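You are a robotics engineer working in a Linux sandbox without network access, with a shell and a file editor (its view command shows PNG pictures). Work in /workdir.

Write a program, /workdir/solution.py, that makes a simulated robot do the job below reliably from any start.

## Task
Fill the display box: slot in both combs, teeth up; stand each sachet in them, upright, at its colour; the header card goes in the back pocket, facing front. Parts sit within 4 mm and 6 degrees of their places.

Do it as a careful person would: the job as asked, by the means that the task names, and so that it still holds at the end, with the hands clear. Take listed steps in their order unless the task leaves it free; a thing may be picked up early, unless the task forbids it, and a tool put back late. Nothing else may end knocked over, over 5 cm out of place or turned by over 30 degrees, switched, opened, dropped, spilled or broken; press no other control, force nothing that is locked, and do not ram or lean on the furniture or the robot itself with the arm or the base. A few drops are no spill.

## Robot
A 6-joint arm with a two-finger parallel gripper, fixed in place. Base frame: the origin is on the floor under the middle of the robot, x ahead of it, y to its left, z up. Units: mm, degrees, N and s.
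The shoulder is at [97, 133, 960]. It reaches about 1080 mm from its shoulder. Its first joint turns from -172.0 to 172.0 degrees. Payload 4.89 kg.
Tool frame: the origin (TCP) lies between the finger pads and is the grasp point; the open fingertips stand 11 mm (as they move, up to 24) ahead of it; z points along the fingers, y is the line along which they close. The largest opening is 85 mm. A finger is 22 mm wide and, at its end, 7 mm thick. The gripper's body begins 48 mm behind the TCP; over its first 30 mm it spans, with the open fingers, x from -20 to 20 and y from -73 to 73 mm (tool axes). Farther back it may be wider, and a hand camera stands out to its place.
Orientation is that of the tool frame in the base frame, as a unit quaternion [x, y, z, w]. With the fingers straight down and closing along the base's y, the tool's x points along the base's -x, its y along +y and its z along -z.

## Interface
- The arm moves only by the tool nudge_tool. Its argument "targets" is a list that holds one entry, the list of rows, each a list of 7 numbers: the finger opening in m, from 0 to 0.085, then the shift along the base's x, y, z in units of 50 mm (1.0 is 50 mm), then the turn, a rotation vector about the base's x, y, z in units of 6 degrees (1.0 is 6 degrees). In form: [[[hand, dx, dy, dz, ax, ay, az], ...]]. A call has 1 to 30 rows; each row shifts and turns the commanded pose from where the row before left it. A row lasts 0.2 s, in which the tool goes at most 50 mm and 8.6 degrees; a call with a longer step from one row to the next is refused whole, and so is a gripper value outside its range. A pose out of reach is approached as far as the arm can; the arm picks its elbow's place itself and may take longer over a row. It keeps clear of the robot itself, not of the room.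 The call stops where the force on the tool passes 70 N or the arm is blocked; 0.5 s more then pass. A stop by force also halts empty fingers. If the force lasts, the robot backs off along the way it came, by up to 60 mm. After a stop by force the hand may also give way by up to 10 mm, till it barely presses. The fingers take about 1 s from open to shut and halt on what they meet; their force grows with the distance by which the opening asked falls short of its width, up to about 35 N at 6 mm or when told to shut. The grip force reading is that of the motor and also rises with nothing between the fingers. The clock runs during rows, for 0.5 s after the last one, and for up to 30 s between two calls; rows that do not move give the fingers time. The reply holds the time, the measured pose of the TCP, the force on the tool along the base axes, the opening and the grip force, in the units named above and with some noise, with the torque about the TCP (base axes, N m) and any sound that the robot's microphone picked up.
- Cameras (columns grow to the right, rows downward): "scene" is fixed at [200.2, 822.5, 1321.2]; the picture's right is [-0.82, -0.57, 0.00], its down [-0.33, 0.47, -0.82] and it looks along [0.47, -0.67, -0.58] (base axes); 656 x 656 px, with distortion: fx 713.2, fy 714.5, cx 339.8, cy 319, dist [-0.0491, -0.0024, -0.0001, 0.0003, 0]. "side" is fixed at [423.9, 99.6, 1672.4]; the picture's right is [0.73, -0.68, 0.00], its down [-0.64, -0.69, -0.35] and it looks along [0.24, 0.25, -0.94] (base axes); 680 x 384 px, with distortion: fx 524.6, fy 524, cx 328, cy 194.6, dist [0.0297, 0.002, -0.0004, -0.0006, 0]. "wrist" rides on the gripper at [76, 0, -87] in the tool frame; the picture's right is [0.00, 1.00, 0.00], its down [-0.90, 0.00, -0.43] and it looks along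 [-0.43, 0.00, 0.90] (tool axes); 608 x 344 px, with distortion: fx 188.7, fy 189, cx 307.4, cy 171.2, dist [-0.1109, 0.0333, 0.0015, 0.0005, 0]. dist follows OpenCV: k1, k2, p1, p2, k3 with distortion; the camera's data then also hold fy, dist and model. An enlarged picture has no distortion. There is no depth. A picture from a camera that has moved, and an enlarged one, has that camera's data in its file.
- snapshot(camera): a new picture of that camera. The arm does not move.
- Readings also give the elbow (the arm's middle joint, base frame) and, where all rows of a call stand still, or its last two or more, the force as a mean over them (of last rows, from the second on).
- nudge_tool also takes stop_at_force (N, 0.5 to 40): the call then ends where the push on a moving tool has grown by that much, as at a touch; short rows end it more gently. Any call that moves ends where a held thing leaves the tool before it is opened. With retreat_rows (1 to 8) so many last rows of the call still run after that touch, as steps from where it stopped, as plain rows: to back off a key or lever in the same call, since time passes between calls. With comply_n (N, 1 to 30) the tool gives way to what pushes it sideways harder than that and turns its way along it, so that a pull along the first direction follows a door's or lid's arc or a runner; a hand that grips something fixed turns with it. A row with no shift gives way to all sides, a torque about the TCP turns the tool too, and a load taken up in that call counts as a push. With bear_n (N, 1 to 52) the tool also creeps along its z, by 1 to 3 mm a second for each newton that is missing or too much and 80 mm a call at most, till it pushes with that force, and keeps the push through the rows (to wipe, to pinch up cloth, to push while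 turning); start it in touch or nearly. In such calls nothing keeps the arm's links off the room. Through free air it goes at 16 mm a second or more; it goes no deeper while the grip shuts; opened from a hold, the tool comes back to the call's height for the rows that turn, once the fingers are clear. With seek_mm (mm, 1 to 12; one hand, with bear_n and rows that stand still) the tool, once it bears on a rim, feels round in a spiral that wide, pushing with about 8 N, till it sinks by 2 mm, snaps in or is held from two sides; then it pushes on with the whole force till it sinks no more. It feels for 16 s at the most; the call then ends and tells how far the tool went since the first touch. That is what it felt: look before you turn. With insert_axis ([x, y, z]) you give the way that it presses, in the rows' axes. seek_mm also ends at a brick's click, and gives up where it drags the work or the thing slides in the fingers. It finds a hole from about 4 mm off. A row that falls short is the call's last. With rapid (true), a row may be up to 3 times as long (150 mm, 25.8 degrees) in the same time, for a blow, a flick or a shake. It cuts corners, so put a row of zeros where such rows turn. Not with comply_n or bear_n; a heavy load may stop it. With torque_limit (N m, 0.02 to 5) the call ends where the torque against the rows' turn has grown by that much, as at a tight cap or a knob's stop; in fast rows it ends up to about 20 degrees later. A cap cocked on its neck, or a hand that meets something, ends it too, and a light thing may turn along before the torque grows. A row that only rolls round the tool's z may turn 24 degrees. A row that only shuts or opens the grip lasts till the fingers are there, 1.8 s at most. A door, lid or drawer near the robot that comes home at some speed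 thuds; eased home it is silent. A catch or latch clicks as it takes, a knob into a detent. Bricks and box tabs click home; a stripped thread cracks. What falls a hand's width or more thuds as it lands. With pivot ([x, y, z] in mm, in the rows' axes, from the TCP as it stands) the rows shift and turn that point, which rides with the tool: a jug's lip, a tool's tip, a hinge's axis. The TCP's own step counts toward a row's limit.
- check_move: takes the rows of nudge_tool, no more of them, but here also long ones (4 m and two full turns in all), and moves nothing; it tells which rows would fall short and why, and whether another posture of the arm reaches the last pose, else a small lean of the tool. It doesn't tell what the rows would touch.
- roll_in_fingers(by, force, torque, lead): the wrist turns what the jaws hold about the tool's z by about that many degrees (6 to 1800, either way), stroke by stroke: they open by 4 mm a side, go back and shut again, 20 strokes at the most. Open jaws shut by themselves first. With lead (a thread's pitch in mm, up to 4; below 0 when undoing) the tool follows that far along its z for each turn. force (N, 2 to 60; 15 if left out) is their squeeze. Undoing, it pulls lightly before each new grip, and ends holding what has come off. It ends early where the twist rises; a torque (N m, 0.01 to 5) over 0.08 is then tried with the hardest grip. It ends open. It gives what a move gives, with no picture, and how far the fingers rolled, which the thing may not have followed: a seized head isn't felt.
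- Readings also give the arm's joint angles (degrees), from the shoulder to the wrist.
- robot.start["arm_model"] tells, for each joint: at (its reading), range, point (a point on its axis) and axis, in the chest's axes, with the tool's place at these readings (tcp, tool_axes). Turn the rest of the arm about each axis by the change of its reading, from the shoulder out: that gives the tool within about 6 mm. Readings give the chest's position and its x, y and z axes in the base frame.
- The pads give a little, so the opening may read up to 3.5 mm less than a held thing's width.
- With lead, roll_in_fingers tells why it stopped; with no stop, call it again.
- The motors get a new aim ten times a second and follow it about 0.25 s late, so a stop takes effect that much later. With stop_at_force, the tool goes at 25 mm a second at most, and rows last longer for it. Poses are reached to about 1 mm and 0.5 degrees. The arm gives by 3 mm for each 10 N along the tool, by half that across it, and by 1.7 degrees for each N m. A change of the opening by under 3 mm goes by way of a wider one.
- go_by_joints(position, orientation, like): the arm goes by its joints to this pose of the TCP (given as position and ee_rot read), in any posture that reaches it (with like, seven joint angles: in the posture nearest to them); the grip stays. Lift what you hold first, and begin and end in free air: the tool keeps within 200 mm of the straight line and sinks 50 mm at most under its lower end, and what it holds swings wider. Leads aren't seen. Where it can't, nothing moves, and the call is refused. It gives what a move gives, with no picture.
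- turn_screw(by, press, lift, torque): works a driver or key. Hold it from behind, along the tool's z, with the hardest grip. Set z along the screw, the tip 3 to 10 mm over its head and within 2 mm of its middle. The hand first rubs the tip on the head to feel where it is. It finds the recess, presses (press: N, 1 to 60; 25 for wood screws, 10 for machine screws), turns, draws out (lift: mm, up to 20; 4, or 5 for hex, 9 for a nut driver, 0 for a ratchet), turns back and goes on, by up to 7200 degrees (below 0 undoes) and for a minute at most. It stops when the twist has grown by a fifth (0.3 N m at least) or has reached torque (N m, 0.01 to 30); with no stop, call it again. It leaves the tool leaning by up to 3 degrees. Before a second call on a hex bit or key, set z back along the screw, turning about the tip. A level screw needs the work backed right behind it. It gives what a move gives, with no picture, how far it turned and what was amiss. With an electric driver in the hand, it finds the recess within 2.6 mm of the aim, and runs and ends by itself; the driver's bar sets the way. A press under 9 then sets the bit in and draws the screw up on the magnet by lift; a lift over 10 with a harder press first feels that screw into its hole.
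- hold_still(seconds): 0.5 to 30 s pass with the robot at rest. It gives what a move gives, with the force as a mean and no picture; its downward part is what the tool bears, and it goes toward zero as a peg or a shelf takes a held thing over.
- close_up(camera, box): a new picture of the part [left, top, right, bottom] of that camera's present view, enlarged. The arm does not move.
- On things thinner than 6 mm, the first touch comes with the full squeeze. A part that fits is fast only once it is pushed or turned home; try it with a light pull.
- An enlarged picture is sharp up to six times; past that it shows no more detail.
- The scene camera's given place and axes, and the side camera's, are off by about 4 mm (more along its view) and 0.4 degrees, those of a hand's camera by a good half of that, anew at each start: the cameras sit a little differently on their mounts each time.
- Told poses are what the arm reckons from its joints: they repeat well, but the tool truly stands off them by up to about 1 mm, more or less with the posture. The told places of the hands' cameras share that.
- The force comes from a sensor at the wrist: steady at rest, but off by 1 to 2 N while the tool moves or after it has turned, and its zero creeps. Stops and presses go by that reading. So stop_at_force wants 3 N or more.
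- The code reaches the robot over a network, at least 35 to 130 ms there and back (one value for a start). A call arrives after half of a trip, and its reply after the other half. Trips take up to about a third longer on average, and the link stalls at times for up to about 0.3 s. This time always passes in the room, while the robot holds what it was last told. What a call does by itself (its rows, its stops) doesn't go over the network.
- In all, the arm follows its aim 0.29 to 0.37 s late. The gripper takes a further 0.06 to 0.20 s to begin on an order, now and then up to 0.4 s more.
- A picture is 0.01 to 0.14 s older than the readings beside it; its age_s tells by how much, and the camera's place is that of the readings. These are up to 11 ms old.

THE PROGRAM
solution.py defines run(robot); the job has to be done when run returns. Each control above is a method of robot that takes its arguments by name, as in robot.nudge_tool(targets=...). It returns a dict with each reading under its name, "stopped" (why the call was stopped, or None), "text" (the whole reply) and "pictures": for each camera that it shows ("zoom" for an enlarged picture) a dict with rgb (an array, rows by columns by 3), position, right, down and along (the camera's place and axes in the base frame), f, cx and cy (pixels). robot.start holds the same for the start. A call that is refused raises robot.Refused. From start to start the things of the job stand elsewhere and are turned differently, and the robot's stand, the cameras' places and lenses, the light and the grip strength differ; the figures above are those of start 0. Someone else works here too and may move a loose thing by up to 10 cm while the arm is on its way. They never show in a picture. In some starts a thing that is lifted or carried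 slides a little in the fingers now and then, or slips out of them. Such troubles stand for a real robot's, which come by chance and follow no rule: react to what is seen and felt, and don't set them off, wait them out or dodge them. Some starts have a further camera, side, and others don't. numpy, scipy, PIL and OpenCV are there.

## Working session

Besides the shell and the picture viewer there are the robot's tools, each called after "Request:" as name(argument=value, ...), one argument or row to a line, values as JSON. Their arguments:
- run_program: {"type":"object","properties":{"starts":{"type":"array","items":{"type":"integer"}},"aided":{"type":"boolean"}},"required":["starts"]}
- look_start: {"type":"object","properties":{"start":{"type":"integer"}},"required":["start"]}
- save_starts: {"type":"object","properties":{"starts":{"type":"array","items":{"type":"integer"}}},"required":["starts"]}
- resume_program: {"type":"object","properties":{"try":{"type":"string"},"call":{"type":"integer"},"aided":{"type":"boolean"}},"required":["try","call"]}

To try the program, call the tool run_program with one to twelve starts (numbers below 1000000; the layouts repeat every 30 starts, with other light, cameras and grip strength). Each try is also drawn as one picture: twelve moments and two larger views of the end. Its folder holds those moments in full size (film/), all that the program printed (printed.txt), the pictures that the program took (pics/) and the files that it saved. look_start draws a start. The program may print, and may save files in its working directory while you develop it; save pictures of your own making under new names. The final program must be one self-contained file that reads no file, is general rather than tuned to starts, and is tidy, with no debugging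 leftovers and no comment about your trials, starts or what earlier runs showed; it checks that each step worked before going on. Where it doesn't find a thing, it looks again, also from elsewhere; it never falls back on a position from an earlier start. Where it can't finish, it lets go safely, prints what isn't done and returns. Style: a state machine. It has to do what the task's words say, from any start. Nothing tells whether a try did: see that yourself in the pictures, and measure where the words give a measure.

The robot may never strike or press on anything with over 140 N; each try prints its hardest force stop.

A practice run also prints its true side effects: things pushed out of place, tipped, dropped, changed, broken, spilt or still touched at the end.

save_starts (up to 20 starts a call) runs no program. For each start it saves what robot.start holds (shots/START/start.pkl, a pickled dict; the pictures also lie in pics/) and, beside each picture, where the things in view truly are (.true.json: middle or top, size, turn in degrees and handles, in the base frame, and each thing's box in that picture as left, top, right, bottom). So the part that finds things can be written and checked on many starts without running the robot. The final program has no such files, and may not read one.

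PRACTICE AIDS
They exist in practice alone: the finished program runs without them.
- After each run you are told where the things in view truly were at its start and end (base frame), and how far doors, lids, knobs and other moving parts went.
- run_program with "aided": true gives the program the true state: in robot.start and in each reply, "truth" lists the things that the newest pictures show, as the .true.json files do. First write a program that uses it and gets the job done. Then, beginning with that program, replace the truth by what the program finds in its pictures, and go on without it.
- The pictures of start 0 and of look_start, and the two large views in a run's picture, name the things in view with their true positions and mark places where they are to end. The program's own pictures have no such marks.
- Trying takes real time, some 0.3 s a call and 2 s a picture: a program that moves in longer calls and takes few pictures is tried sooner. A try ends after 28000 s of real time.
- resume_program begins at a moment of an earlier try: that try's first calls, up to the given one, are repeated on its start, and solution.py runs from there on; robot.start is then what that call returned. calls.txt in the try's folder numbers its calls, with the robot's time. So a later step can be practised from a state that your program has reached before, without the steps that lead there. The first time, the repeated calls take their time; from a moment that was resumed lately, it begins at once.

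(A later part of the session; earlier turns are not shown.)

```bash
cd /workdir; cmp solution.py final_v3.py && echo same; wc -l solution.py; ls; cat dev/judge045.py
```

```text
same
1901 solution.py
cases027.pkl
dev
dev_v1
dev_v10
dev_v11
dev_v2
dev_v3
dev_v4
dev_v5
dev_v6
dev_v7
dev_v8
dev_v9
final_v1.py
final_v2.py
final_v3.py
found027.pkl
ls_truth.py
montage.py
pics
runs
shots
solution.py
start0
import numpy as np
D={224:"726 411 -43|744 430 703 386|691 438 676 453 660 468|738 394 707 424 723 409|786 350 771 364 754 379|767 456",
225:"831 386 -38|847 407 810 359|794 410 777 424 760 437|829 385 845 371 811 397|896 332 879 344 862 358|868 435",
226:"772 467 148|759 445 791 496|812 448 848 425 829 435|775 471 793 459 757 482|700 516 721 505 739 493|739 415",
227:"691 385 -45|667 361 709 404|626 444 657 413 642 428|672 398 703 368 688 384|748 322 734 338 719 353|734 430",
228:"791 491 -45|810 510 767 467|757 519 741 535 727 550|786 489 802 473 772 503|850 426 833 442 818 457|833 533",
229:"744 445 -40|761 465 723 418|675 497 692 483 709 470|758 428 741 443 725 456|790 401 807 386 775 414|783 493",
230:"858 342 -46|833 318 877 360|810 385 825 371 795 402|869 324 855 340 839 355|915 278 899 293 884 310|902 386",
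231:"836 366 -46|811 343 855 385|789 410 803 395 774 427|848 349 833 364 818 380|892 302 877 318 862 333|879 409",
232:"825 403 -45|843 421 801 378|791 430 761 461 776 446|807 416 821 400 838 386|883 340 867 354 853 371|868 447",
233:"817 326 -48|836 344 791 303|770 372 756 389 785 357|813 324 828 308 799 341|871 261 856 277 842 293|862 368",
234:"785 416 -44|803 435 761 392|720 474 751 444 735 459|766 428 782 414 798 399|828 368 843 354 813 384|828 461",
235:"731 442 -44|750 461 708 418|698 470 667 500 683 484|744 425 729 440 713 455|791 381 774 396 759 410|774 488"}
for s,l in D.items():
    g=[np.array(p.split(),float) for p in l.split('|')]; a=np.radians(g[0][2]); R=np.array([[np.cos(a),-np.sin(a)],[np.sin(a),np.cos(a)]])
    P=[(p.reshape(-1,2)-g[0][:2])@R for p in g[1:]]
    T=[[(0,26),(0,-34)]]+[[((3*k+j-4)*21.4,-4) for j in range(3)] for k in range(3)]+[[(0,61.5)]]
    e=[max(np.linalg.norm(p-t,axis=1).min() for t in ts) for p,ts in zip(P,T)]
    print(s,'comb %.1f mint %.1f chamomile %.1f hibiscus %.1f card %.1f'%tuple(e))
```

Request:
run_program(
  starts=[236,237,238,239,240,241,242,243,244,245,246,247],
)

```text
start 236: the program ran to its end; ended at 467 s after 270 calls; force stops 0; side effects: none; picture: runs/050_start236/film.png
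truly, at the start (base frame, mm): display box middle [756.0, 371.0, 748.0], turned -37.0 degrees; card comb middle [704.0, 211.0, 745.0], turned -42.0 degrees; card comb middle [728.0, 238.0, 745.0], turned -42.0 degrees; mint sachet middle [865.0, 257.0, 764.0], turned 30.0 degrees; mint sachet middle [530.0, 515.0, 764.0], turned 32.0 degrees; mint sachet middle [911.0, 176.0, 764.0], turned 30.0 degrees; chamomile sachet middle [562.0, 462.0, 764.0], turned 32.0 degrees; chamomile sachet middle [896.0, 203.0, 764.0], turned 30.0 degrees; chamomile sachet middle [514.0, 542.0, 764.0], turned 32.0 degrees; hibiscus sachet middle [880.0, 230.0, 764.0], turned 30.0 degrees; hibiscus sachet middle [546.0, 489.0, 764.0], turned 32.0 degrees; hibiscus sachet middle [579.0, 436.0, 764.0], turned 32.0 degrees; header card middle [644.0, 564.0, 791.0], turned -59.0 degrees; comb rack middle [716.0, 224.0, 728.0], turned 48.0 degrees; sachet rack middle [888.0, 216.0, 734.0], turned -60.0 degrees
truly, at the end (base frame, mm): display box middle [753.0, 373.0, 748.0], turned -37.0 degrees; card comb middle [769.0, 394.0, 745.0], turned -37.0 degrees; card comb middle [732.0, 346.0, 745.0], turned -37.0 degrees; mint sachet middle [716.0, 397.0, 776.0], turned 53.0 degrees; mint sachet middle [682.0, 423.0, 776.0], turned 53.0 degrees; mint sachet middle [698.0, 410.0, 776.0], turned 53.0 degrees; chamomile sachet middle [733.0, 384.0, 776.0], turned 53.0 degrees; chamomile sachet middle [751.0, 370.0, 776.0], turned 53.0 degrees; chamomile sachet middle [767.0, 358.0, 776.0], turned 53.0 degrees; hibiscus sachet middle [801.0, 331.0, 776.0], turned 53.0 degrees; hibiscus sachet middle [818.0, 318.0, 776.0], turned 53.0 degrees; hibiscus sachet middle [784.0, 345.0, 776.0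], turned 53.0 degrees; header card middle [789.0, 422.0, 791.0], turned -38.0 degrees; sachet rack middle [889.0, 215.0, 734.0], turned -60.0 degrees; comb rack middle [716.0, 224.0, 728.0], turned 48.0 degrees; crimping iron plug middle [1064.0, 350.0, 764.0], turned -135.0 degrees
truly, parts that move: crimping iron jaw turns from 16 (shut) to 0 (open) degrees: 16 at the start, 16 to 16 on the way, 16 at the end
The display box is filled.

start 237: the program ran to its end; ended at 456 s after 268 calls; force stops 0; side effects: none; picture: runs/050_start237/film.png
truly, at the start (base frame, mm): display box middle [699.0, 384.0, 748.0], turned -43.0 degrees; card comb middle [536.0, 302.0, 745.0], turned -46.0 degrees; card comb middle [562.0, 327.0, 745.0], turned -46.0 degrees; mint sachet middle [812.0, 267.0, 764.0], turned 68.0 degrees; mint sachet middle [454.0, 541.0, 764.0], turned 41.0 degrees; mint sachet middle [899.0, 233.0, 764.0], turned 68.0 degrees; chamomile sachet middle [494.0, 494.0, 764.0], turned 41.0 degrees; chamomile sachet middle [870.0, 244.0, 764.0], turned 68.0 degrees; chamomile sachet middle [434.0, 564.0, 764.0], turned 41.0 degrees; hibiscus sachet middle [841.0, 256.0, 764.0], turned 68.0 degrees; hibiscus sachet middle [474.0, 517.0, 764.0], turned 41.0 degrees; hibiscus sachet middle [514.0, 470.0, 764.0], turned 41.0 degrees; header card middle [542.0, 604.0, 791.0], turned -52.0 degrees; sachet rack middle [474.0, 517.0, 734.0], turned -49.0 degrees; comb rack middle [549.0, 315.0, 728.0], turned 44.0 degrees; card rack middle [540.0, 603.0, 733.0], turned 38.0 degrees
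truly, at the end (base frame, mm): display box middle [694.0, 388.0, 748.0], turned -43.0 degrees; card comb middle [712.0, 408.0, 745.0], turned -43.0 degrees; card comb middle [671.0, 363.0, 745.0], turned -42.0 degrees; mint sachet middle [628.0, 444.0, 776.0], turned 48.0 degrees; mint sachet middle [659.0, 416.0, 776.0], turned 47.0 degrees; mint sachet middle [644.0, 429.0, 776.0], turned 47.0 degrees; chamomile sachet middle [693.0, 385.0, 776.0], turned 47.0 degrees; chamomile sachet middle [707.0, 371.0, 776.0], turned 47.0 degrees; chamomile sachet middle [676.0, 400.0, 776.0], turned 47.0 degrees; hibiscus sachet middle [754.0, 327.0, 776.0], turned 47.0 degrees; hibiscus sachet middle [739.0, 343.0, 776.0], turned 47.0 degrees; hibiscus sachet middle [722.0, 356.0, 776.0], turned 47.0 degrees; header card middle [736.0, 433.0, 791.0], turned -43.0 degrees; sachet rack middle [856.0, 250.0, 734.0], turned -21.0 degrees; comb rack middle [549.0, 315.0, 728.0], turned 44.0 degrees; crimping iron plug middle [993.0, 350.0, 764.0], turned -135.0 degrees
The display box is filled.

start 238: the program ran to its end; ended at 466 s after 272 calls; force stops 0; side effects: none; picture: runs/050_start238/film.png
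truly, at the start (base frame, mm): display box middle [749.0, 454.0, 748.0], turned -43.0 degrees; card comb middle [646.0, 353.0, 745.0], turned -51.0 degrees; card comb middle [674.0, 376.0, 745.0], turned -51.0 degrees; mint sachet middle [860.0, 329.0, 764.0], turned 67.0 degrees; mint sachet middle [520.0, 609.0, 764.0], turned 41.0 degrees; mint sachet middle [945.0, 292.0, 764.0], turned 67.0 degrees; chamomile sachet middle [561.0, 562.0, 764.0], turned 41.0 degrees; chamomile sachet middle [916.0, 305.0, 764.0], turned 67.0 degrees; chamomile sachet middle [499.0, 632.0, 764.0], turned 41.0 degrees; hibiscus sachet middle [888.0, 317.0, 764.0], turned 67.0 degrees; hibiscus sachet middle [540.0, 586.0, 764.0], turned 41.0 degrees; hibiscus sachet middle [581.0, 539.0, 764.0], turned 41.0 degrees; header card middle [628.0, 668.0, 791.0], turned -46.0 degrees; comb rack middle [660.0, 364.0, 728.0], turned 39.0 degrees
truly, at the end (base frame, mm): display box middle [744.0, 458.0, 748.0], turned -43.0 degrees; card comb middle [721.0, 432.0, 745.0], turned -43.0 degrees; card comb middle [762.0, 477.0, 745.0], turned -43.0 degrees; mint sachet middle [709.0, 484.0, 776.0], turned 47.0 degrees; mint sachet middle [677.0, 513.0, 776.0], turned 47.0 degrees; mint sachet middle [694.0, 499.0, 776.0], turned 47.0 degrees; chamomile sachet middle [727.0, 468.0, 776.0], turned 47.0 degrees; chamomile sachet middle [741.0, 456.0, 776.0], turned 47.0 degrees; chamomile sachet middle [757.0, 441.0, 776.0], turned 47.0 degrees; hibiscus sachet middle [804.0, 396.0, 776.0], turned 47.0 degrees; hibiscus sachet middle [788.0, 411.0, 776.0], turned 47.0 degrees; hibiscus sachet middle [772.0, 426.0, 776.0], turned 47.0 degrees; header card middle [786.0, 504.0, 791.0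], turned -43.0 degrees; sachet rack middle [903.0, 311.0, 734.0], turned -23.0 degrees; comb rack middle [660.0, 364.0, 728.0], turned 39.0 degrees; crimping iron plug middle [1064.0, 421.0, 764.0], turned -135.0 degrees
truly, parts that move: crimping iron jaw turns from 16 (shut) to 0 (open) degrees: 16 at the start, 16 to 16 on the way, 16 at the end
The display box is filled.

start 239: the program ran to its end; ended at 477 s after 270 calls; force stops 0; side effects: none; picture: runs/050_start239/film.png
truly, at the start (base frame, mm): display box middle [692.0, 389.0, 748.0], turned -46.0 degrees; card comb middle [639.0, 225.0, 745.0], turned -43.0 degrees; card comb middle [663.0, 251.0, 745.0], turned -43.0 degrees; mint sachet middle [829.0, 318.0, 764.0], turned 37.0 degrees; mint sachet middle [428.0, 510.0, 764.0], turned 63.0 degrees; mint sachet middle [884.0, 243.0, 764.0], turned 37.0 degrees; chamomile sachet middle [484.0, 482.0, 764.0], turned 63.0 degrees; chamomile sachet middle [866.0, 268.0, 764.0], turned 37.0 degrees; chamomile sachet middle [401.0, 524.0, 764.0], turned 63.0 degrees; hibiscus sachet middle [847.0, 293.0, 764.0], turned 37.0 degrees; hibiscus sachet middle [456.0, 496.0, 764.0], turned 63.0 degrees; hibiscus sachet middle [511.0, 468.0, 764.0], turned 63.0 degrees; header card middle [564.0, 573.0, 791.0], turned -60.0 degrees; sachet rack middle [456.0, 496.0, 734.0], turned -27.0 degrees; card rack middle [562.0, 572.0, 733.0], turned 30.0 degrees
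truly, at the end (base frame, mm): display box middle [689.0, 394.0, 748.0], turned -45.0 degrees; card comb middle [707.0, 412.0, 745.0], turned -45.0 degrees; card comb middle [664.0, 370.0, 745.0], turned -45.0 degrees; mint sachet middle [655.0, 422.0, 776.0], turned 45.0 degrees; mint sachet middle [641.0, 438.0, 776.0], turned 45.0 degrees; mint sachet middle [625.0, 453.0, 776.0], turned 45.0 degrees; chamomile sachet middle [685.0, 392.0, 776.0], turned 45.0 degrees; chamomile sachet middle [700.0, 376.0, 776.0], turned 45.0 degrees; chamomile sachet middle [670.0, 407.0, 776.0], turned 45.0 degrees; hibiscus sachet middle [746.0, 331.0, 776.0], turned 45.0 degrees; hibiscus sachet middle [731.0, 346.0, 776.0], turned 45.0 degrees; hibiscus sachet middle [716.0, 360.0, 776.0], turned 45.0 degrees; header card middle [733.0, 438.0, 791.0], turned -46.0 degrees; sachet rack middle [857.0, 280.0, 734.0], turned -53.0 degrees; comb rack middle [652.0, 239.0, 728.0], turned 47.0 degrees; crimping iron plug middle [993.0, 350.0, 764.0], turned -135.0 degrees
truly, parts that move: crimping iron jaw turns from 16 (shut) to 0 (open) degrees: 16 at the start, 16 to 16 on the way, 16 at the end
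The display box is filled.

start 240: the program ran to its end; ended at 475 s after 272 calls; force stops 0; side effects: none; picture: runs/050_start240/film.png
truly, at the start (base frame, mm): display box middle [722.0, 360.0, 748.0], turned -44.0 degrees; card comb middle [620.0, 261.0, 745.0], turned -45.0 degrees; card comb middle [646.0, 286.0, 745.0], turned -45.0 degrees; mint sachet middle [792.0, 175.0, 764.0], turned 46.0 degrees; mint sachet middle [507.0, 503.0, 764.0], turned 31.0 degrees; mint sachet middle [859.0, 111.0, 764.0], turned 46.0 degrees; chamomile sachet middle [539.0, 450.0, 764.0], turned 31.0 degrees; chamomile sachet middle [837.0, 132.0, 764.0], turned 46.0 degrees; chamomile sachet middle [491.0, 529.0, 764.0], turned 31.0 degrees; hibiscus sachet middle [814.0, 154.0, 764.0], turned 46.0 degrees; hibiscus sachet middle [523.0, 476.0, 764.0], turned 31.0 degrees; hibiscus sachet middle [554.0, 423.0, 764.0], turned 31.0 degrees; header card middle [599.0, 571.0, 791.0], turned -60.0 degrees; sachet rack middle [523.0, 476.0, 734.0], turned -59.0 degrees; comb rack middle [633.0, 273.0, 728.0], turned 45.0 degrees; card rack middle [597.0, 570.0, 733.0], turned 30.0 degrees
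truly, at the end (base frame, mm): display box middle [717.0, 364.0, 748.0], turned -44.0 degrees; card comb middle [735.0, 384.0, 745.0], turned -44.0 degrees; card comb middle [694.0, 340.0, 745.0], turned -44.0 degrees; mint sachet middle [667.0, 407.0, 776.0], turned 46.0 degrees; mint sachet middle [683.0, 392.0, 776.0], turned 46.0 degrees; mint sachet middle [652.0, 422.0, 776.0], turned 46.0 degrees; chamomile sachet middle [729.0, 347.0, 776.0], turned 46.0 degrees; chamomile sachet middle [698.0, 377.0, 776.0], turned 46.0 degrees; chamomile sachet middle [713.0, 363.0, 776.0], turned 46.0 degrees; hibiscus sachet middle [777.0, 303.0, 776.0], turned 46.0 degrees; hibiscus sachet middle [760.0, 317.0, 776.0], turned 46.0 degrees; hibiscus sachet middle [745.0, 333.0, 776.0], turned 46.0 degrees; header card middle [760.0, 410.0, 791.0], turned -44.0 degrees; comb rack middle [632.0, 273.0, 728.0], turned 44.0 degrees; sachet rack middle [825.0, 143.0, 734.0], turned -44.0 degrees; crimping iron plug middle [1064.0, 350.0, 764.0], turned -135.0 degrees
The display box is filled.

start 241: the program ran to its end; ended at 450 s after 268 calls; force stops 0; side effects: none; picture: runs/050_start241/film.png
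truly, at the start (base frame, mm): display box middle [833.0, 386.0, 748.0], turned -47.0 degrees; card comb middle [701.0, 252.0, 745.0], turned -44.0 degrees; card comb middle [726.0, 278.0, 745.0], turned -44.0 degrees; mint sachet middle [841.0, 158.0, 764.0], turned 51.0 degrees; mint sachet middle [570.0, 445.0, 764.0], turned 43.0 degrees; mint sachet middle [913.0, 99.0, 764.0], turned 51.0 degrees; chamomile sachet middle [612.0, 399.0, 764.0], turned 43.0 degrees; chamomile sachet middle [889.0, 119.0, 764.0], turned 51.0 degrees; chamomile sachet middle [549.0, 467.0, 764.0], turned 43.0 degrees; hibiscus sachet middle [865.0, 138.0, 764.0], turned 51.0 degrees; hibiscus sachet middle [591.0, 422.0, 764.0], turned 43.0 degrees; hibiscus sachet middle [634.0, 377.0, 764.0], turned 43.0 degrees; header card middle [641.0, 526.0, 791.0], turned -63.0 degrees
truly, at the end (base frame, mm): display box middle [828.0, 390.0, 748.0], turned -47.0 degrees; card comb middle [803.0, 367.0, 745.0], turned -47.0 degrees; card comb middle [847.0, 409.0, 745.0], turned -47.0 degrees; mint sachet middle [796.0, 420.0, 776.0], turned 43.0 degrees; mint sachet middle [766.0, 451.0, 776.0], turned 43.0 degrees; mint sachet middle [781.0, 435.0, 776.0], turned 43.0 degrees; chamomile sachet middle [811.0, 403.0, 776.0], turned 43.0 degrees; chamomile sachet middle [840.0, 372.0, 776.0], turned 43.0 degrees; chamomile sachet middle [825.0, 388.0, 776.0], turned 43.0 degrees; hibiscus sachet middle [885.0, 324.0, 776.0], turned 43.0 degrees; hibiscus sachet middle [869.0, 342.0, 776.0], turned 43.0 degrees; hibiscus sachet middle [854.0, 357.0, 776.0], turned 43.0 degrees; header card middle [872.0, 432.0, 791.0], turned -47.0 degrees; comb rack middle [713.0, 265.0, 728.0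], turned 46.0 degrees; sachet rack middle [877.0, 128.0, 734.0], turned -39.0 degrees; crimping iron plug middle [1135.0, 350.0, 764.0], turned -135.0 degrees
The display box is filled.

start 242: the program ran to its end; ended at 452 s after 270 calls; force stops 0; side effects: none; picture: runs/050_start242/film.png
truly, at the start (base frame, mm): display box middle [766.0, 433.0, 748.0], turned -43.0 degrees; card comb middle [685.0, 291.0, 745.0], turned -45.0 degrees; card comb middle [711.0, 317.0, 745.0], turned -45.0 degrees; mint sachet middle [844.0, 306.0, 764.0], turned 56.0 degrees; mint sachet middle [557.0, 576.0, 764.0], turned 35.0 degrees; mint sachet middle [921.0, 254.0, 764.0], turned 56.0 degrees; chamomile sachet middle [592.0, 526.0, 764.0], turned 35.0 degrees; chamomile sachet middle [895.0, 271.0, 764.0], turned 56.0 degrees; chamomile sachet middle [539.0, 602.0, 764.0], turned 35.0 degrees; hibiscus sachet middle [870.0, 289.0, 764.0], turned 56.0 degrees; hibiscus sachet middle [575.0, 551.0, 764.0], turned 35.0 degrees; hibiscus sachet middle [610.0, 500.0, 764.0], turned 35.0 degrees; header card middle [642.0, 629.0, 791.0], turned -45.0 degrees; sachet rack middle [575.0, 551.0, 734.0], turned -55.0 degrees
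truly, at the end (base frame, mm): display box middle [762.0, 438.0, 748.0], turned -43.0 degrees; card comb middle [738.0, 413.0, 745.0], turned -43.0 degrees; card comb middle [779.0, 457.0, 745.0], turned -43.0 degrees; mint sachet middle [711.0, 479.0, 776.0], turned 47.0 degrees; mint sachet middle [695.0, 493.0, 776.0], turned 47.0 degrees; mint sachet middle [728.0, 464.0, 776.0], turned 47.0 degrees; chamomile sachet middle [775.0, 421.0, 776.0], turned 47.0 degrees; chamomile sachet middle [742.0, 450.0, 776.0], turned 47.0 degrees; chamomile sachet middle [759.0, 435.0, 776.0], turned 47.0 degrees; hibiscus sachet middle [822.0, 377.0, 776.0], turned 47.0 degrees; hibiscus sachet middle [806.0, 391.0, 776.0], turned 47.0 degrees; hibiscus sachet middle [790.0, 406.0, 776.0], turned 47.0 degrees; header card middle [803.0, 484.0, 791.0], turned -43.0 degrees; sachet rack middle [884.0, 279.0, 734.0], turned -35.0 degrees; comb rack middle [698.0, 304.0, 728.0], turned 45.0 degrees; crimping iron plug middle [1064.0, 421.0, 764.0], turned -135.0 degrees
The display box is filled.

start 243: the program ran to its end; ended at 723 s after 421 calls; force stops 0; side effects: none; picture: runs/050_start243/film.png
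truly, at the start (base frame, mm): display box middle [682.0, 446.0, 748.0], turned -39.0 degrees; card comb middle [633.0, 287.0, 745.0], turned -44.0 degrees; card comb middle [659.0, 313.0, 745.0], turned -44.0 degrees; mint sachet middle [769.0, 332.0, 764.0], turned 46.0 degrees; mint sachet middle [454.0, 586.0, 764.0], turned 39.0 degrees; mint sachet middle [835.0, 267.0, 764.0], turned 46.0 degrees; chamomile sachet middle [493.0, 537.0, 764.0], turned 39.0 degrees; chamomile sachet middle [813.0, 288.0, 764.0], turned 46.0 degrees; chamomile sachet middle [435.0, 610.0, 764.0], turned 39.0 degrees; hibiscus sachet middle [791.0, 310.0, 764.0], turned 46.0 degrees; hibiscus sachet middle [474.0, 561.0, 764.0], turned 39.0 degrees; hibiscus sachet middle [513.0, 513.0, 764.0], turned 39.0 degrees; header card middle [565.0, 655.0, 791.0], turned -43.0 degrees; sachet rack middle [474.0, 561.0, 734.0], turned -51.0 degrees; card rack middle [564.0, 654.0, 733.0], turned 47.0 degrees
truly, at the end (base frame, mm): display box middle [717.0, 485.0, 751.0], turned 142.0 degrees; card comb middle [704.0, 480.0, 759.0], turned -1.0 degrees; card comb middle [660.0, 313.0, 745.0], turned -45.0 degrees; mint sachet middle [769.0, 332.0, 764.0], turned 46.0 degrees; mint sachet middle [454.0, 586.0, 764.0], turned 39.0 degrees; mint sachet middle [835.0, 267.0, 764.0], turned 46.0 degrees; chamomile sachet middle [493.0, 537.0, 764.0], turned 39.0 degrees; chamomile sachet middle [813.0, 288.0, 764.0], turned 46.0 degrees; chamomile sachet middle [435.0, 610.0, 764.0], turned 39.0 degrees; hibiscus sachet middle [791.0, 310.0, 764.0], turned 46.0 degrees; hibiscus sachet middle [474.0, 561.0, 764.0], turned 39.0 degrees; hibiscus sachet middle [513.0, 513.0, 764.0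], turned 39.0 degrees; header card middle [563.0, 654.0, 791.0], turned -43.0 degrees; sachet rack middle [802.0, 299.0, 734.0], turned -44.0 degrees; comb rack middle [647.0, 301.0, 728.0], turned 45.0 degrees; crimping iron plug middle [993.0, 421.0, 764.0], turned -135.0 degrees
truly, parts that move: crimping iron jaw turns from 16 (shut) to 0 (open) degrees: 16 at the start, 16 to 16 on the way, 16 at the end
lift: the comb is not between the fingers
carry: the comb is not between the fingers
follow_box: the box is not to be seen
follow_box: the box is not to be seen
follow_box: the box is not to be seen
follow_box: the box is not to be seen
follow_box: the box is not to be seen
follow_box: the box is not to be seen
follow_box: the box is not to be seen
follow_box: the box is not to be seen
follow_box: the box is not to be seen
follow_box: the box is not to be seen
follow_box: the box is not to be seen
approach: the header card is not where it was
follow_box: the box is not to be seen
follow_box: the box is not to be seen
follow_box: the box is not to be seen
follow_box: the box is not to be seen
follow_box: the box is not to be seen
Not done: back comb, front comb, green sachet in slot 1, green sachet in slot 2, green sachet in slot 3, yellow sachet in slot 4, yellow sachet in slot 5, yellow sachet in slot 6, red sachet in slot 7, red sachet in slot 8, red sachet in slot 9, header card

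start 244: the program ran to its end; ended at 514 s after 298 calls; force stops 0; side effects: none; picture: runs/050_start244/film.png
truly, at the start (base frame, mm): display box middle [824.0, 370.0, 748.0], turned -44.0 degrees; card comb middle [705.0, 274.0, 745.0], turned -43.0 degrees; card comb middle [729.0, 300.0, 745.0], turned -43.0 degrees; mint sachet middle [898.0, 223.0, 764.0], turned 56.0 degrees; mint sachet middle [557.0, 454.0, 764.0], turned 56.0 degrees; mint sachet middle [976.0, 172.0, 764.0], turned 56.0 degrees; chamomile sachet middle [608.0, 420.0, 764.0], turned 56.0 degrees; chamomile sachet middle [950.0, 189.0, 764.0], turned 56.0 degrees; chamomile sachet middle [531.0, 472.0, 764.0], turned 56.0 degrees; hibiscus sachet middle [924.0, 206.0, 764.0], turned 56.0 degrees; hibiscus sachet middle [583.0, 437.0, 764.0], turned 56.0 degrees; hibiscus sachet middle [634.0, 402.0, 764.0], turned 56.0 degrees; header card middle [653.0, 539.0, 791.0], turned -22.0 degrees
truly, at the end (base frame, mm): display box middle [819.0, 374.0, 748.0], turned -44.0 degrees; card comb middle [837.0, 393.0, 745.0], turned -44.0 degrees; card comb middle [795.0, 349.0, 745.0], turned -44.0 degrees; mint sachet middle [769.0, 416.0, 776.0], turned 46.0 degrees; mint sachet middle [785.0, 401.0, 776.0], turned 46.0 degrees; mint sachet middle [755.0, 432.0, 776.0], turned 46.0 degrees; chamomile sachet middle [816.0, 372.0, 776.0], turned 46.0 degrees; chamomile sachet middle [832.0, 357.0, 776.0], turned 47.0 degrees; chamomile sachet middle [802.0, 386.0, 776.0], turned 46.0 degrees; hibiscus sachet middle [878.0, 312.0, 776.0], turned 46.0 degrees; hibiscus sachet middle [861.0, 327.0, 776.0], turned 46.0 degrees; hibiscus sachet middle [847.0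, 342.0, 776.0], turned 47.0 degrees; header card middle [862.0, 419.0, 791.0], turned -44.0 degrees; sachet rack middle [936.0, 198.0, 734.0], turned -34.0 degrees; comb rack middle [717.0, 287.0, 728.0], turned 47.0 degrees; crimping iron plug middle [1135.0, 350.0, 764.0], turned -135.0 degrees
truly, parts that move: crimping iron jaw turns from 16 (shut) to 0 (open) degrees: 16 at the start, 16 to 16 on the way, 16 at the end
the red sachet slid in the fingers
The display box is filled.

start 245: the program ran to its end; ended at 509 s after 285 calls; force stops 0; side effects: none; picture: runs/050_start245/film.png
truly, at the start (base frame, mm): display box middle [870.0, 418.0, 748.0], turned -45.0 degrees; card comb middle [748.0, 334.0, 745.0], turned -40.0 degrees; card comb middle [772.0, 361.0, 745.0], turned -40.0 degrees; mint sachet middle [910.0, 238.0, 764.0], turned 33.0 degrees; mint sachet middle [612.0, 540.0, 764.0], turned 21.0 degrees; mint sachet middle [960.0, 160.0, 764.0], turned 33.0 degrees; chamomile sachet middle [634.0, 481.0, 764.0], turned 21.0 degrees; chamomile sachet middle [944.0, 186.0, 764.0], turned 33.0 degrees; chamomile sachet middle [601.0, 569.0, 764.0], turned 21.0 degrees; hibiscus sachet middle [927.0, 212.0, 764.0], turned 33.0 degrees; hibiscus sachet middle [623.0, 510.0, 764.0], turned 21.0 degrees; hibiscus sachet middle [644.0, 452.0, 764.0], turned 21.0 degrees; header card middle [711.0, 595.0, 791.0], turned -34.0 degrees
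truly, at the end (base frame, mm): display box middle [864.0, 420.0, 748.0], turned -45.0 degrees; card comb middle [883.0, 439.0, 745.0], turned -45.0 degrees; card comb middle [840.0, 396.0, 745.0], turned -45.0 degrees; mint sachet middle [831.0, 448.0, 776.0], turned 45.0 degrees; mint sachet middle [815.0, 463.0, 776.0], turned 45.0 degrees; mint sachet middle [800.0, 478.0, 776.0], turned 45.0 degrees; chamomile sachet middle [860.0, 418.0, 776.0], turned 45.0 degrees; chamomile sachet middle [846.0, 433.0, 776.0], turned 45.0 degrees; chamomile sachet middle [877.0, 403.0, 776.0], turned 45.0 degrees; hibiscus sachet middle [922.0, 357.0, 776.0], turned 45.0 degrees; hibiscus sachet middle [907.0, 373.0, 776.0], turned 45.0 degrees; hibiscus sachet middle [892.0, 388.0, 776.0], turned 45.0 degrees; header card middle [906.0, 463.0, 791.0], turned -45.0 degrees; comb rack middle [760.0, 347.0, 728.0], turned 50.0 degrees; sachet rack middle [936.0, 198.0, 734.0], turned -58.0 degrees; crimping iron plug middle [1170.0, 386.0, 764.0], turned -135.0 degrees
the header card caught on the way in
The display box is filled.

start 246: the program ran to its end; ended at 512 s after 294 calls; force stops 0; side effects: none; picture: runs/050_start246/film.png
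truly, at the start (base frame, mm): display box middle [799.0, 417.0, 748.0], turned -45.0 degrees; card comb middle [722.0, 297.0, 745.0], turned -41.0 degrees; card comb middle [746.0, 324.0, 745.0], turned -41.0 degrees; mint sachet middle [870.0, 247.0, 764.0], turned 40.0 degrees; mint sachet middle [531.0, 488.0, 764.0], turned 50.0 degrees; mint sachet middle [930.0, 175.0, 764.0], turned 40.0 degrees; chamomile sachet middle [578.0, 448.0, 764.0], turned 50.0 degrees; chamomile sachet middle [910.0, 199.0, 764.0], turned 40.0 degrees; chamomile sachet middle [507.0, 508.0, 764.0], turned 50.0 degrees; hibiscus sachet middle [890.0, 223.0, 764.0], turned 40.0 degrees; hibiscus sachet middle [554.0, 468.0, 764.0], turned 50.0 degrees; hibiscus sachet middle [602.0, 428.0, 764.0], turned 50.0 degrees; header card middle [653.0, 557.0, 791.0], turned -36.0 degrees
truly, at the end (base frame, mm): display box middle [796.0, 420.0, 748.0], turned -44.0 degrees; card comb middle [772.0, 396.0, 745.0], turned -44.0 degrees; card comb middle [814.0, 440.0, 745.0], turned -44.0 degrees; mint sachet middle [763.0, 449.0, 776.0], turned 46.0 degrees; mint sachet middle [732.0, 479.0, 776.0], turned 46.0 degrees; mint sachet middle [746.0, 465.0, 776.0], turned 46.0 degrees; chamomile sachet middle [778.0, 434.0, 776.0], turned 46.0 degrees; chamomile sachet middle [808.0, 403.0, 776.0], turned 46.0 degrees; chamomile sachet middle [794.0, 418.0, 776.0], turned 46.0 degrees; hibiscus sachet middle [854.0, 358.0, 776.0], turned 46.0 degrees; hibiscus sachet middle [839.0, 373.0, 776.0], turned 46.0 degrees; hibiscus sachet middle [824.0, 388.0, 776.0], turned 46.0 degrees; header card middle [839.0, 465.0, 791.0], turned -45.0 degrees; comb rack middle [734.0, 311.0, 728.0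], turned 49.0 degrees; sachet rack middle [900.0, 211.0, 734.0], turned -50.0 degrees; crimping iron plug middle [1100.0, 385.0, 764.0], turned -135.0 degrees
truly, parts that move: crimping iron jaw turns from 16 (shut) to 0 (open) degrees: 16 at the start, 16 to 16 on the way, 16 at the end
lift: the header card is not between the fingers
The display box is filled.

start 247: the program ran to its end; ended at 456 s after 272 calls; force stops 0; side effects: none; picture: runs/050_start247/film.png
truly, at the start (base frame, mm): display box middle [725.0, 357.0, 748.0], turned -47.0 degrees; card comb middle [605.0, 261.0, 745.0], turned -50.0 degrees; card comb middle [633.0, 284.0, 745.0], turned -50.0 degrees; mint sachet middle [762.0, 155.0, 764.0], turned 60.0 degrees; mint sachet middle [473.0, 478.0, 764.0], turned 48.0 degrees; mint sachet middle [842.0, 108.0, 764.0], turned 60.0 degrees; chamomile sachet middle [519.0, 436.0, 764.0], turned 48.0 degrees; chamomile sachet middle [815.0, 124.0, 764.0], turned 60.0 degrees; chamomile sachet middle [451.0, 499.0, 764.0], turned 48.0 degrees; hibiscus sachet middle [789.0, 140.0, 764.0], turned 60.0 degrees; hibiscus sachet middle [496.0, 457.0, 764.0], turned 48.0 degrees; hibiscus sachet middle [542.0, 415.0, 764.0], turned 48.0 degrees; header card middle [581.0, 504.0, 791.0], turned -45.0 degrees; sachet rack middle [496.0, 457.0, 734.0], turned -42.0 degrees; card rack middle [579.0, 503.0, 733.0], turned 45.0 degrees
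truly, at the end (base frame, mm): display box middle [721.0, 362.0, 748.0], turned -46.0 degrees; card comb middle [741.0, 380.0, 745.0], turned -46.0 degrees; card comb middle [697.0, 338.0, 745.0], turned -46.0 degrees; mint sachet middle [659.0, 421.0, 776.0], turned 44.0 degrees; mint sachet middle [689.0, 391.0, 776.0], turned 44.0 degrees; mint sachet middle [674.0, 406.0, 776.0], turned 44.0 degrees; chamomile sachet middle [704.0, 375.0, 776.0], turned 44.0 degrees; chamomile sachet middle [719.0, 359.0, 776.0], turned 44.0 degrees; chamomile sachet middle [734.0, 344.0, 776.0], turned 43.0 degrees; hibiscus sachet middle [763.0, 314.0, 776.0], turned 44.0 degrees; hibiscus sachet middle [779.0, 295.0, 776.0], turned 44.0 degrees; hibiscus sachet middle [749.0, 328.0, 776.0], turned 43.0 degrees; header card middle [766.0, 405.0, 791.0], turned -47.0 degrees; comb rack middle [619.0, 273.0, 728.0], turned 40.0 degrees; sachet rack middle [803.0, 131.0, 734.0], turned -31.0 degrees; crimping iron plug middle [1029.0, 315.0, 764.0], turned -135.0 degrees
truly, parts that move: crimping iron jaw turns from 16 (shut) to 0 (open) degrees: 16 at the start, 16 to 16 on the way, 16 at the end
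The display box is filled.
```

View /workdir/runs/050_start243/film.png

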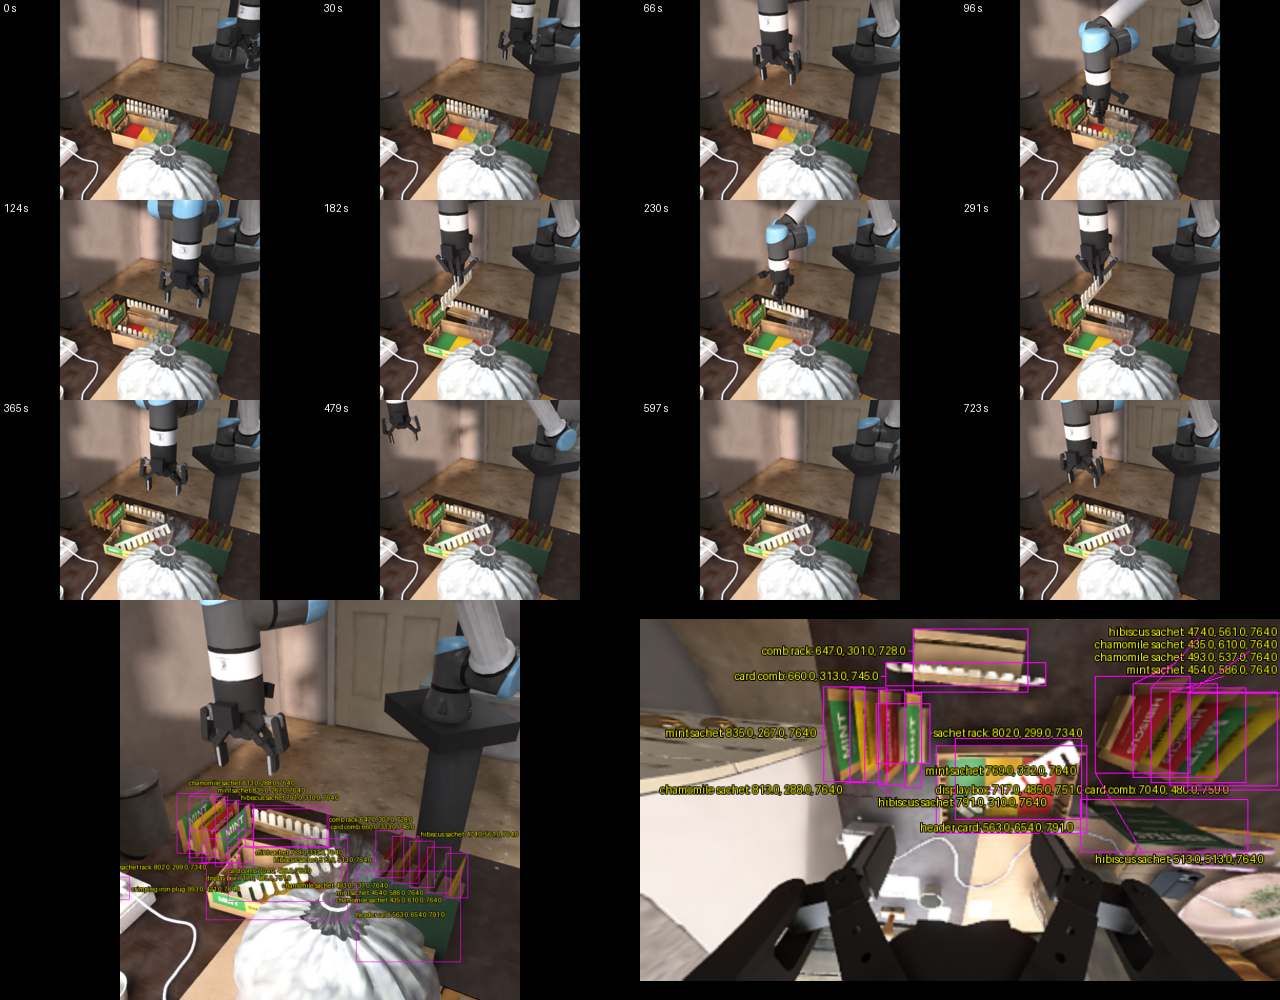

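```bash
cd /workdir; ls runs/050_start243 runs/050_start243/film; ls runs/050_start243/pics | head -80; head -120 runs/050_start243/calls.txt | cut -c1-220
```

```text
runs/050_start243:
calls.txt
film
film.png
pics
printed.txt
solution.py

runs/050_start243/film:
00_0s.png
01_30s.png
02_66s.png
03_96s.png
04_124s.png
05_182s.png
06_230s.png
07_291s.png
08_365s.png
09_479s.png
10_597s.png
11_723s.png
000_scene.json
000_scene.png
000_side.json
000_side.png
000_wrist.json
000_wrist.png
002_zoom.json
002_zoom.png
005_zoom.json
005_zoom.png
007_zoom.json
007_zoom.png
010_zoom.json
010_zoom.png
012_zoom.json
012_zoom.png
015_zoom.json
015_zoom.png
017_zoom.json
017_zoom.png
020_zoom.json
020_zoom.png
022_zoom.json
022_zoom.png
024_zoom.json
024_zoom.png
027_zoom.json
027_zoom.png
039_zoom.json
039_zoom.png
041_zoom.json
041_zoom.png
043_zoom.json
043_zoom.png
046_zoom.json
046_zoom.png
048_zoom.json
048_zoom.png
050_zoom.json
050_zoom.png
053_zoom.json
053_zoom.png
056_zoom.json
056_zoom.png
062_zoom.json
062_zoom.png
064_zoom.json
064_zoom.png
072_zoom.json
072_zoom.png
074_zoom.json
074_zoom.png
076_zoom.json
076_zoom.png
079_zoom.json
079_zoom.png
082_zoom.json
082_zoom.png
085_zoom.json
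085_zoom.png
087_zoom.json
087_zoom.png
089_zoom.json
089_zoom.png
091_zoom.json
091_zoom.png
099_zoom.json
099_zoom.png
100_zoom.json
100_zoom.png
103_zoom.json
103_zoom.png
105_zoom.json
105_zoom.png
108_zoom.json
108_zoom.png
109_zoom.json
109_zoom.png
112_zoom.json
112_zoom.png
1 3.5 s nudge_tool
2 3.6 s close_up
3 10.1 s nudge_tool
4 10.2 s close_up
5 13.4 s nudge_tool
6 13.6 s close_up
7 16.5 s nudge_tool
8 16.6 s close_up
9 19.8 s nudge_tool
10 19.9 s close_up
11 23.5 s nudge_tool
12 23.6 s close_up
13 28.3 s nudge_tool
14 28.5 s close_up
15 30.4 s nudge_tool
16 30.5 s close_up
17 32.9 s nudge_tool
18 33.0 s close_up
19 34.9 s nudge_tool
20 35.0 s close_up
21 49.7 s nudge_tool
22 49.9 s close_up
23 51.2 s nudge_tool
24 53.5 s nudge_tool
25 55.4 s nudge_tool
26 57.0 s nudge_tool
27 58.7 s nudge_tool
28 61.2 s nudge_tool
29 62.1 s nudge_tool
30 66.4 s nudge_tool
31 66.5 s close_up
32 68.1 s nudge_tool
33 68.2 s close_up
34 70.0 s nudge_tool
35 70.1 s close_up
36 72.2 s nudge_tool
37 72.4 s close_up
38 74.3 s nudge_tool
39 74.4 s close_up
40 76.3 s nudge_tool
41 76.5 s close_up
42 78.2 s nudge_tool
43 78.3 s close_up
44 84.4 s nudge_tool
45 84.5 s close_up
46 85.9 s nudge_tool
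47 88.2 s nudge_tool
48 90.1 s nudge_tool
49 91.6 s nudge_tool
50 91.7 s close_up
51 92.9 s nudge_tool
52 93.0 s close_up
53 95.7 s nudge_tool
54 97.4 s nudge_tool
55 99.3 s nudge_tool
56 100.4 s nudge_tool
57 104.4 s nudge_tool
58 104.5 s close_up
59 106.3 s nudge_tool
60 106.4 s close_up
61 108.1 s nudge_tool
62 108.3 s close_up
63 110.3 s nudge_tool
64 110.4 s close_up
65 116.7 s nudge_tool
66 116.8 s close_up
67 123.5 s nudge_tool
68 123.7 s close_up
69 125.6 s nudge_tool
70 125.7 s close_up
71 127.7 s nudge_tool
72 127.8 s close_up
73 129.5 s nudge_tool
74 129.7 s close_up
75 150.3 s nudge_tool
76 154.6 s nudge_tool
77 156.3 s nudge_tool
78 158.2 s nudge_tool
79 165.0 s nudge_tool
80 165.1 s close_up
81 165.3 s close_up
82 169.9 s nudge_tool
83 170.0 s close_up
84 172.6 s nudge_tool
85 172.8 s close_up
86 173.9 s nudge_tool
87 177.3 s nudge_tool
88 177.4 s close_up
89 177.6 s close_up
90 182.2 s nudge_tool
91 182.3 s close_up
92 184.9 s nudge_tool
93 185.1 s close_up
94 186.3 s nudge_tool
95 189.4 s nudge_tool
96 189.6 s close_up
97 189.7 s close_up
98 194.1 s nudge_tool
99 194.2 s close_up
100 196.9 s nudge_tool
101 197.0 s close_up
102 198.2 s nudge_tool
103 201.3 s nudge_tool
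104 201.4 s close_up
105 201.6 s close_up
106 206.1 s nudge_tool
107 206.2 s close_up
108 208.9 s nudge_tool
109 209.0 s close_up
110 210.2 s nudge_tool
111 213.3 s nudge_tool
112 213.5 s close_up
113 213.6 s close_up
114 218.0 s nudge_tool
115 218.2 s close_up
116 220.8 s nudge_tool
117 220.9 s close_up
118 222.1 s nudge_tool
119 227.7 s nudge_tool
120 229.7 s nudge_tool
```

```bash
cd /workdir; ls dev; cat dev/build.py; wc -l dev/*.py
```

```text
aided1.py
base.py
build.py
bundle.py
cal0.pkl
cases.py
combcases.py
devlib.py
dry.py
e1.py
e10.py
e2.py
e20.py
e21.py
e22.py
e23.py
e24.py
e25.py
e3.py
e4.py
e5.py
e6.py
e7.py
e8.py
e9.py
explore2.py
explore3.py
finals.py
fits.py
geo.py
judge045.py
m1.py
m2.py
monitor.py
p1_geometry.py
p2_shapes.py
p3_fit.py
p4_find.py
p5_fallen.py
p6_arm.py
p7_plan.py
p8_rescue.py
p9_job.py
probe.py
reach.py
reach2.py
rep.py
rep2.py
rep3.py
rep4.py
show.py
slides.py
sub.py
t1.py
t10.py
t11.py
t12.py
t13.py
t14.py
t15.py
t16.py
t17.py
t18.py
t19.py
t2.py
t20.py
t21.py
t22.py
t23.py
t24.py
t25.py
t26.py
t27.py
t28.py
t29.py
t3.py
t30.py
t31.py
t32.py
t33.py
t34.py
t35.py
t36.py
t37.py
t38.py
t39.py
t4.py
t40.py
t41.py
t42.py
t43.py
t44.py
t45.py
t46.py
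t47.py
t48.py
t49.py
t5.py
t50.py
t51.py
t52.py
t53.py
t54.py
t55.py
t56.py
t57.py
t58.py
t59.py
t6.py
t60.py
t61.py
t62.py
t63.py
t64.py
t65.py
t66.py
t67.py
t68.py
t69.py
t7.py
t8.py
t9.py
tile.py
x_both.py
x_card.py
x_comb.py
x_draw.py
x_drop.py
x_flat.py
x_lean.py
x_lift.py
x_lift2.py
x_quick.py
x_shallow.py
import glob,sys,re,os
os.chdir(os.path.dirname(os.path.abspath(__file__)))
src=''.join(open(f).read().rstrip('\n')+'\n\n\n' for f in sorted(glob.glob('p[0-9]_*.py'))).rstrip('\n')+'\n'
if 'final' not in sys.argv:
    states=re.findall(r'    def (\w+)\(self\):',src[src.index('    # -- states'):])
    states=[s for s in states if re.search(r'self\.%s\b(?!\()'%s,src)]
    src+=open('monitor.py').read().replace('STATES',' '.join(states))
    for extra in sys.argv[1:]: src+=open(extra).read()
open('../solution.py','w').write(src); compile(src,'solution.py','exec'); print(len(src.split('\n')),'lines')
   132 dev/aided1.py
    45 dev/base.py
     9 dev/build.py
    17 dev/bundle.py
    21 dev/cases.py
    15 dev/combcases.py
    53 dev/devlib.py
    62 dev/dry.py
   152 dev/e1.py
    43 dev/e10.py
    67 dev/e2.py
    59 dev/e20.py
    13 dev/e21.py
     7 dev/e22.py
    35 dev/e23.py
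   160 dev/e24.py
    14 dev/e25.py
    10 dev/e3.py
    46 dev/e4.py
    66 dev/e5.py
   211 dev/e6.py
    84 dev/e7.py
   112 dev/e8.py
    30 dev/e9.py
    20 dev/explore2.py
    19 dev/explore3.py
    12 dev/finals.py
    16 dev/fits.py
    34 dev/geo.py
    19 dev/judge045.py
    10 dev/m1.py
    11 dev/m2.py
    92 dev/monitor.py
    68 dev/p1_geometry.py
   216 dev/p2_shapes.py
   213 dev/p3_fit.py
   198 dev/p4_find.py
   116 dev/p5_fallen.py
   172 dev/p6_arm.py
   150 dev/p7_plan.py
    84 dev/p8_rescue.py
   672 dev/p9_job.py
     9 dev/probe.py
    28 dev/reach.py
    14 dev/reach2.py
     9 dev/rep.py
    16 dev/rep2.py
     4 dev/rep3.py
    18 dev/rep4.py
    12 dev/show.py
    10 dev/slides.py
     4 dev/sub.py
    10 dev/t1.py
    21 dev/t10.py
    11 dev/t11.py
     9 dev/t12.py
    13 dev/t13.py
     7 dev/t14.py
    15 dev/t15.py
    11 dev/t16.py
    11 dev/t17.py
    19 dev/t18.py
    14 dev/t19.py
    19 dev/t2.py
    23 dev/t20.py
     8 dev/t21.py
    24 dev/t22.py
    12 dev/t23.py
    18 dev/t24.py
     9 dev/t25.py
     5 dev/t26.py
    24 dev/t27.py
    31 dev/t28.py
     8 dev/t29.py
    36 dev/t3.py
     5 dev/t30.py
     7 dev/t31.py
    23 dev/t32.py
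    23 dev/t33.py
    37 dev/t34.py
    12 dev/t35.py
     7 dev/t36.py
     6 dev/t37.py
    21 dev/t38.py
    21 dev/t39.py
    10 dev/t4.py
    20 dev/t40.py
    10 dev/t41.py
     7 dev/t42.py
     7 dev/t43.py
     6 dev/t44.py
     6 dev/t45.py
     6 dev/t46.py
    20 dev/t47.py
     8 dev/t48.py
    15 dev/t49.py
    11 dev/t5.py
    27 dev/t50.py
    17 dev/t51.py
    14 dev/t52.py
    20 dev/t53.py
     5 dev/t54.py
    20 dev/t55.py
     5 dev/t56.py
    12 dev/t57.py
    31 dev/t58.py
    11 dev/t59.py
    27 dev/t6.py
    13 dev/t60.py
    32 dev/t61.py
    17 dev/t62.py
     6 dev/t63.py
     7 dev/t64.py
    15 dev/t65.py
    11 dev/t66.py
    11 dev/t67.py
    15 dev/t68.py
     2 dev/t69.py
    13 dev/t7.py
    18 dev/t8.py
    16 dev/t9.py
    11 dev/tile.py
    46 dev/x_both.py
    11 dev/x_card.py
    43 dev/x_comb.py
     3 dev/x_draw.py
    30 dev/x_drop.py
    33 dev/x_flat.py
    19 dev/x_lean.py
    21 dev/x_lift.py
    27 dev/x_lift2.py
     4 dev/x_quick.py
    22 dev/x_shallow.py
  4990 total
```

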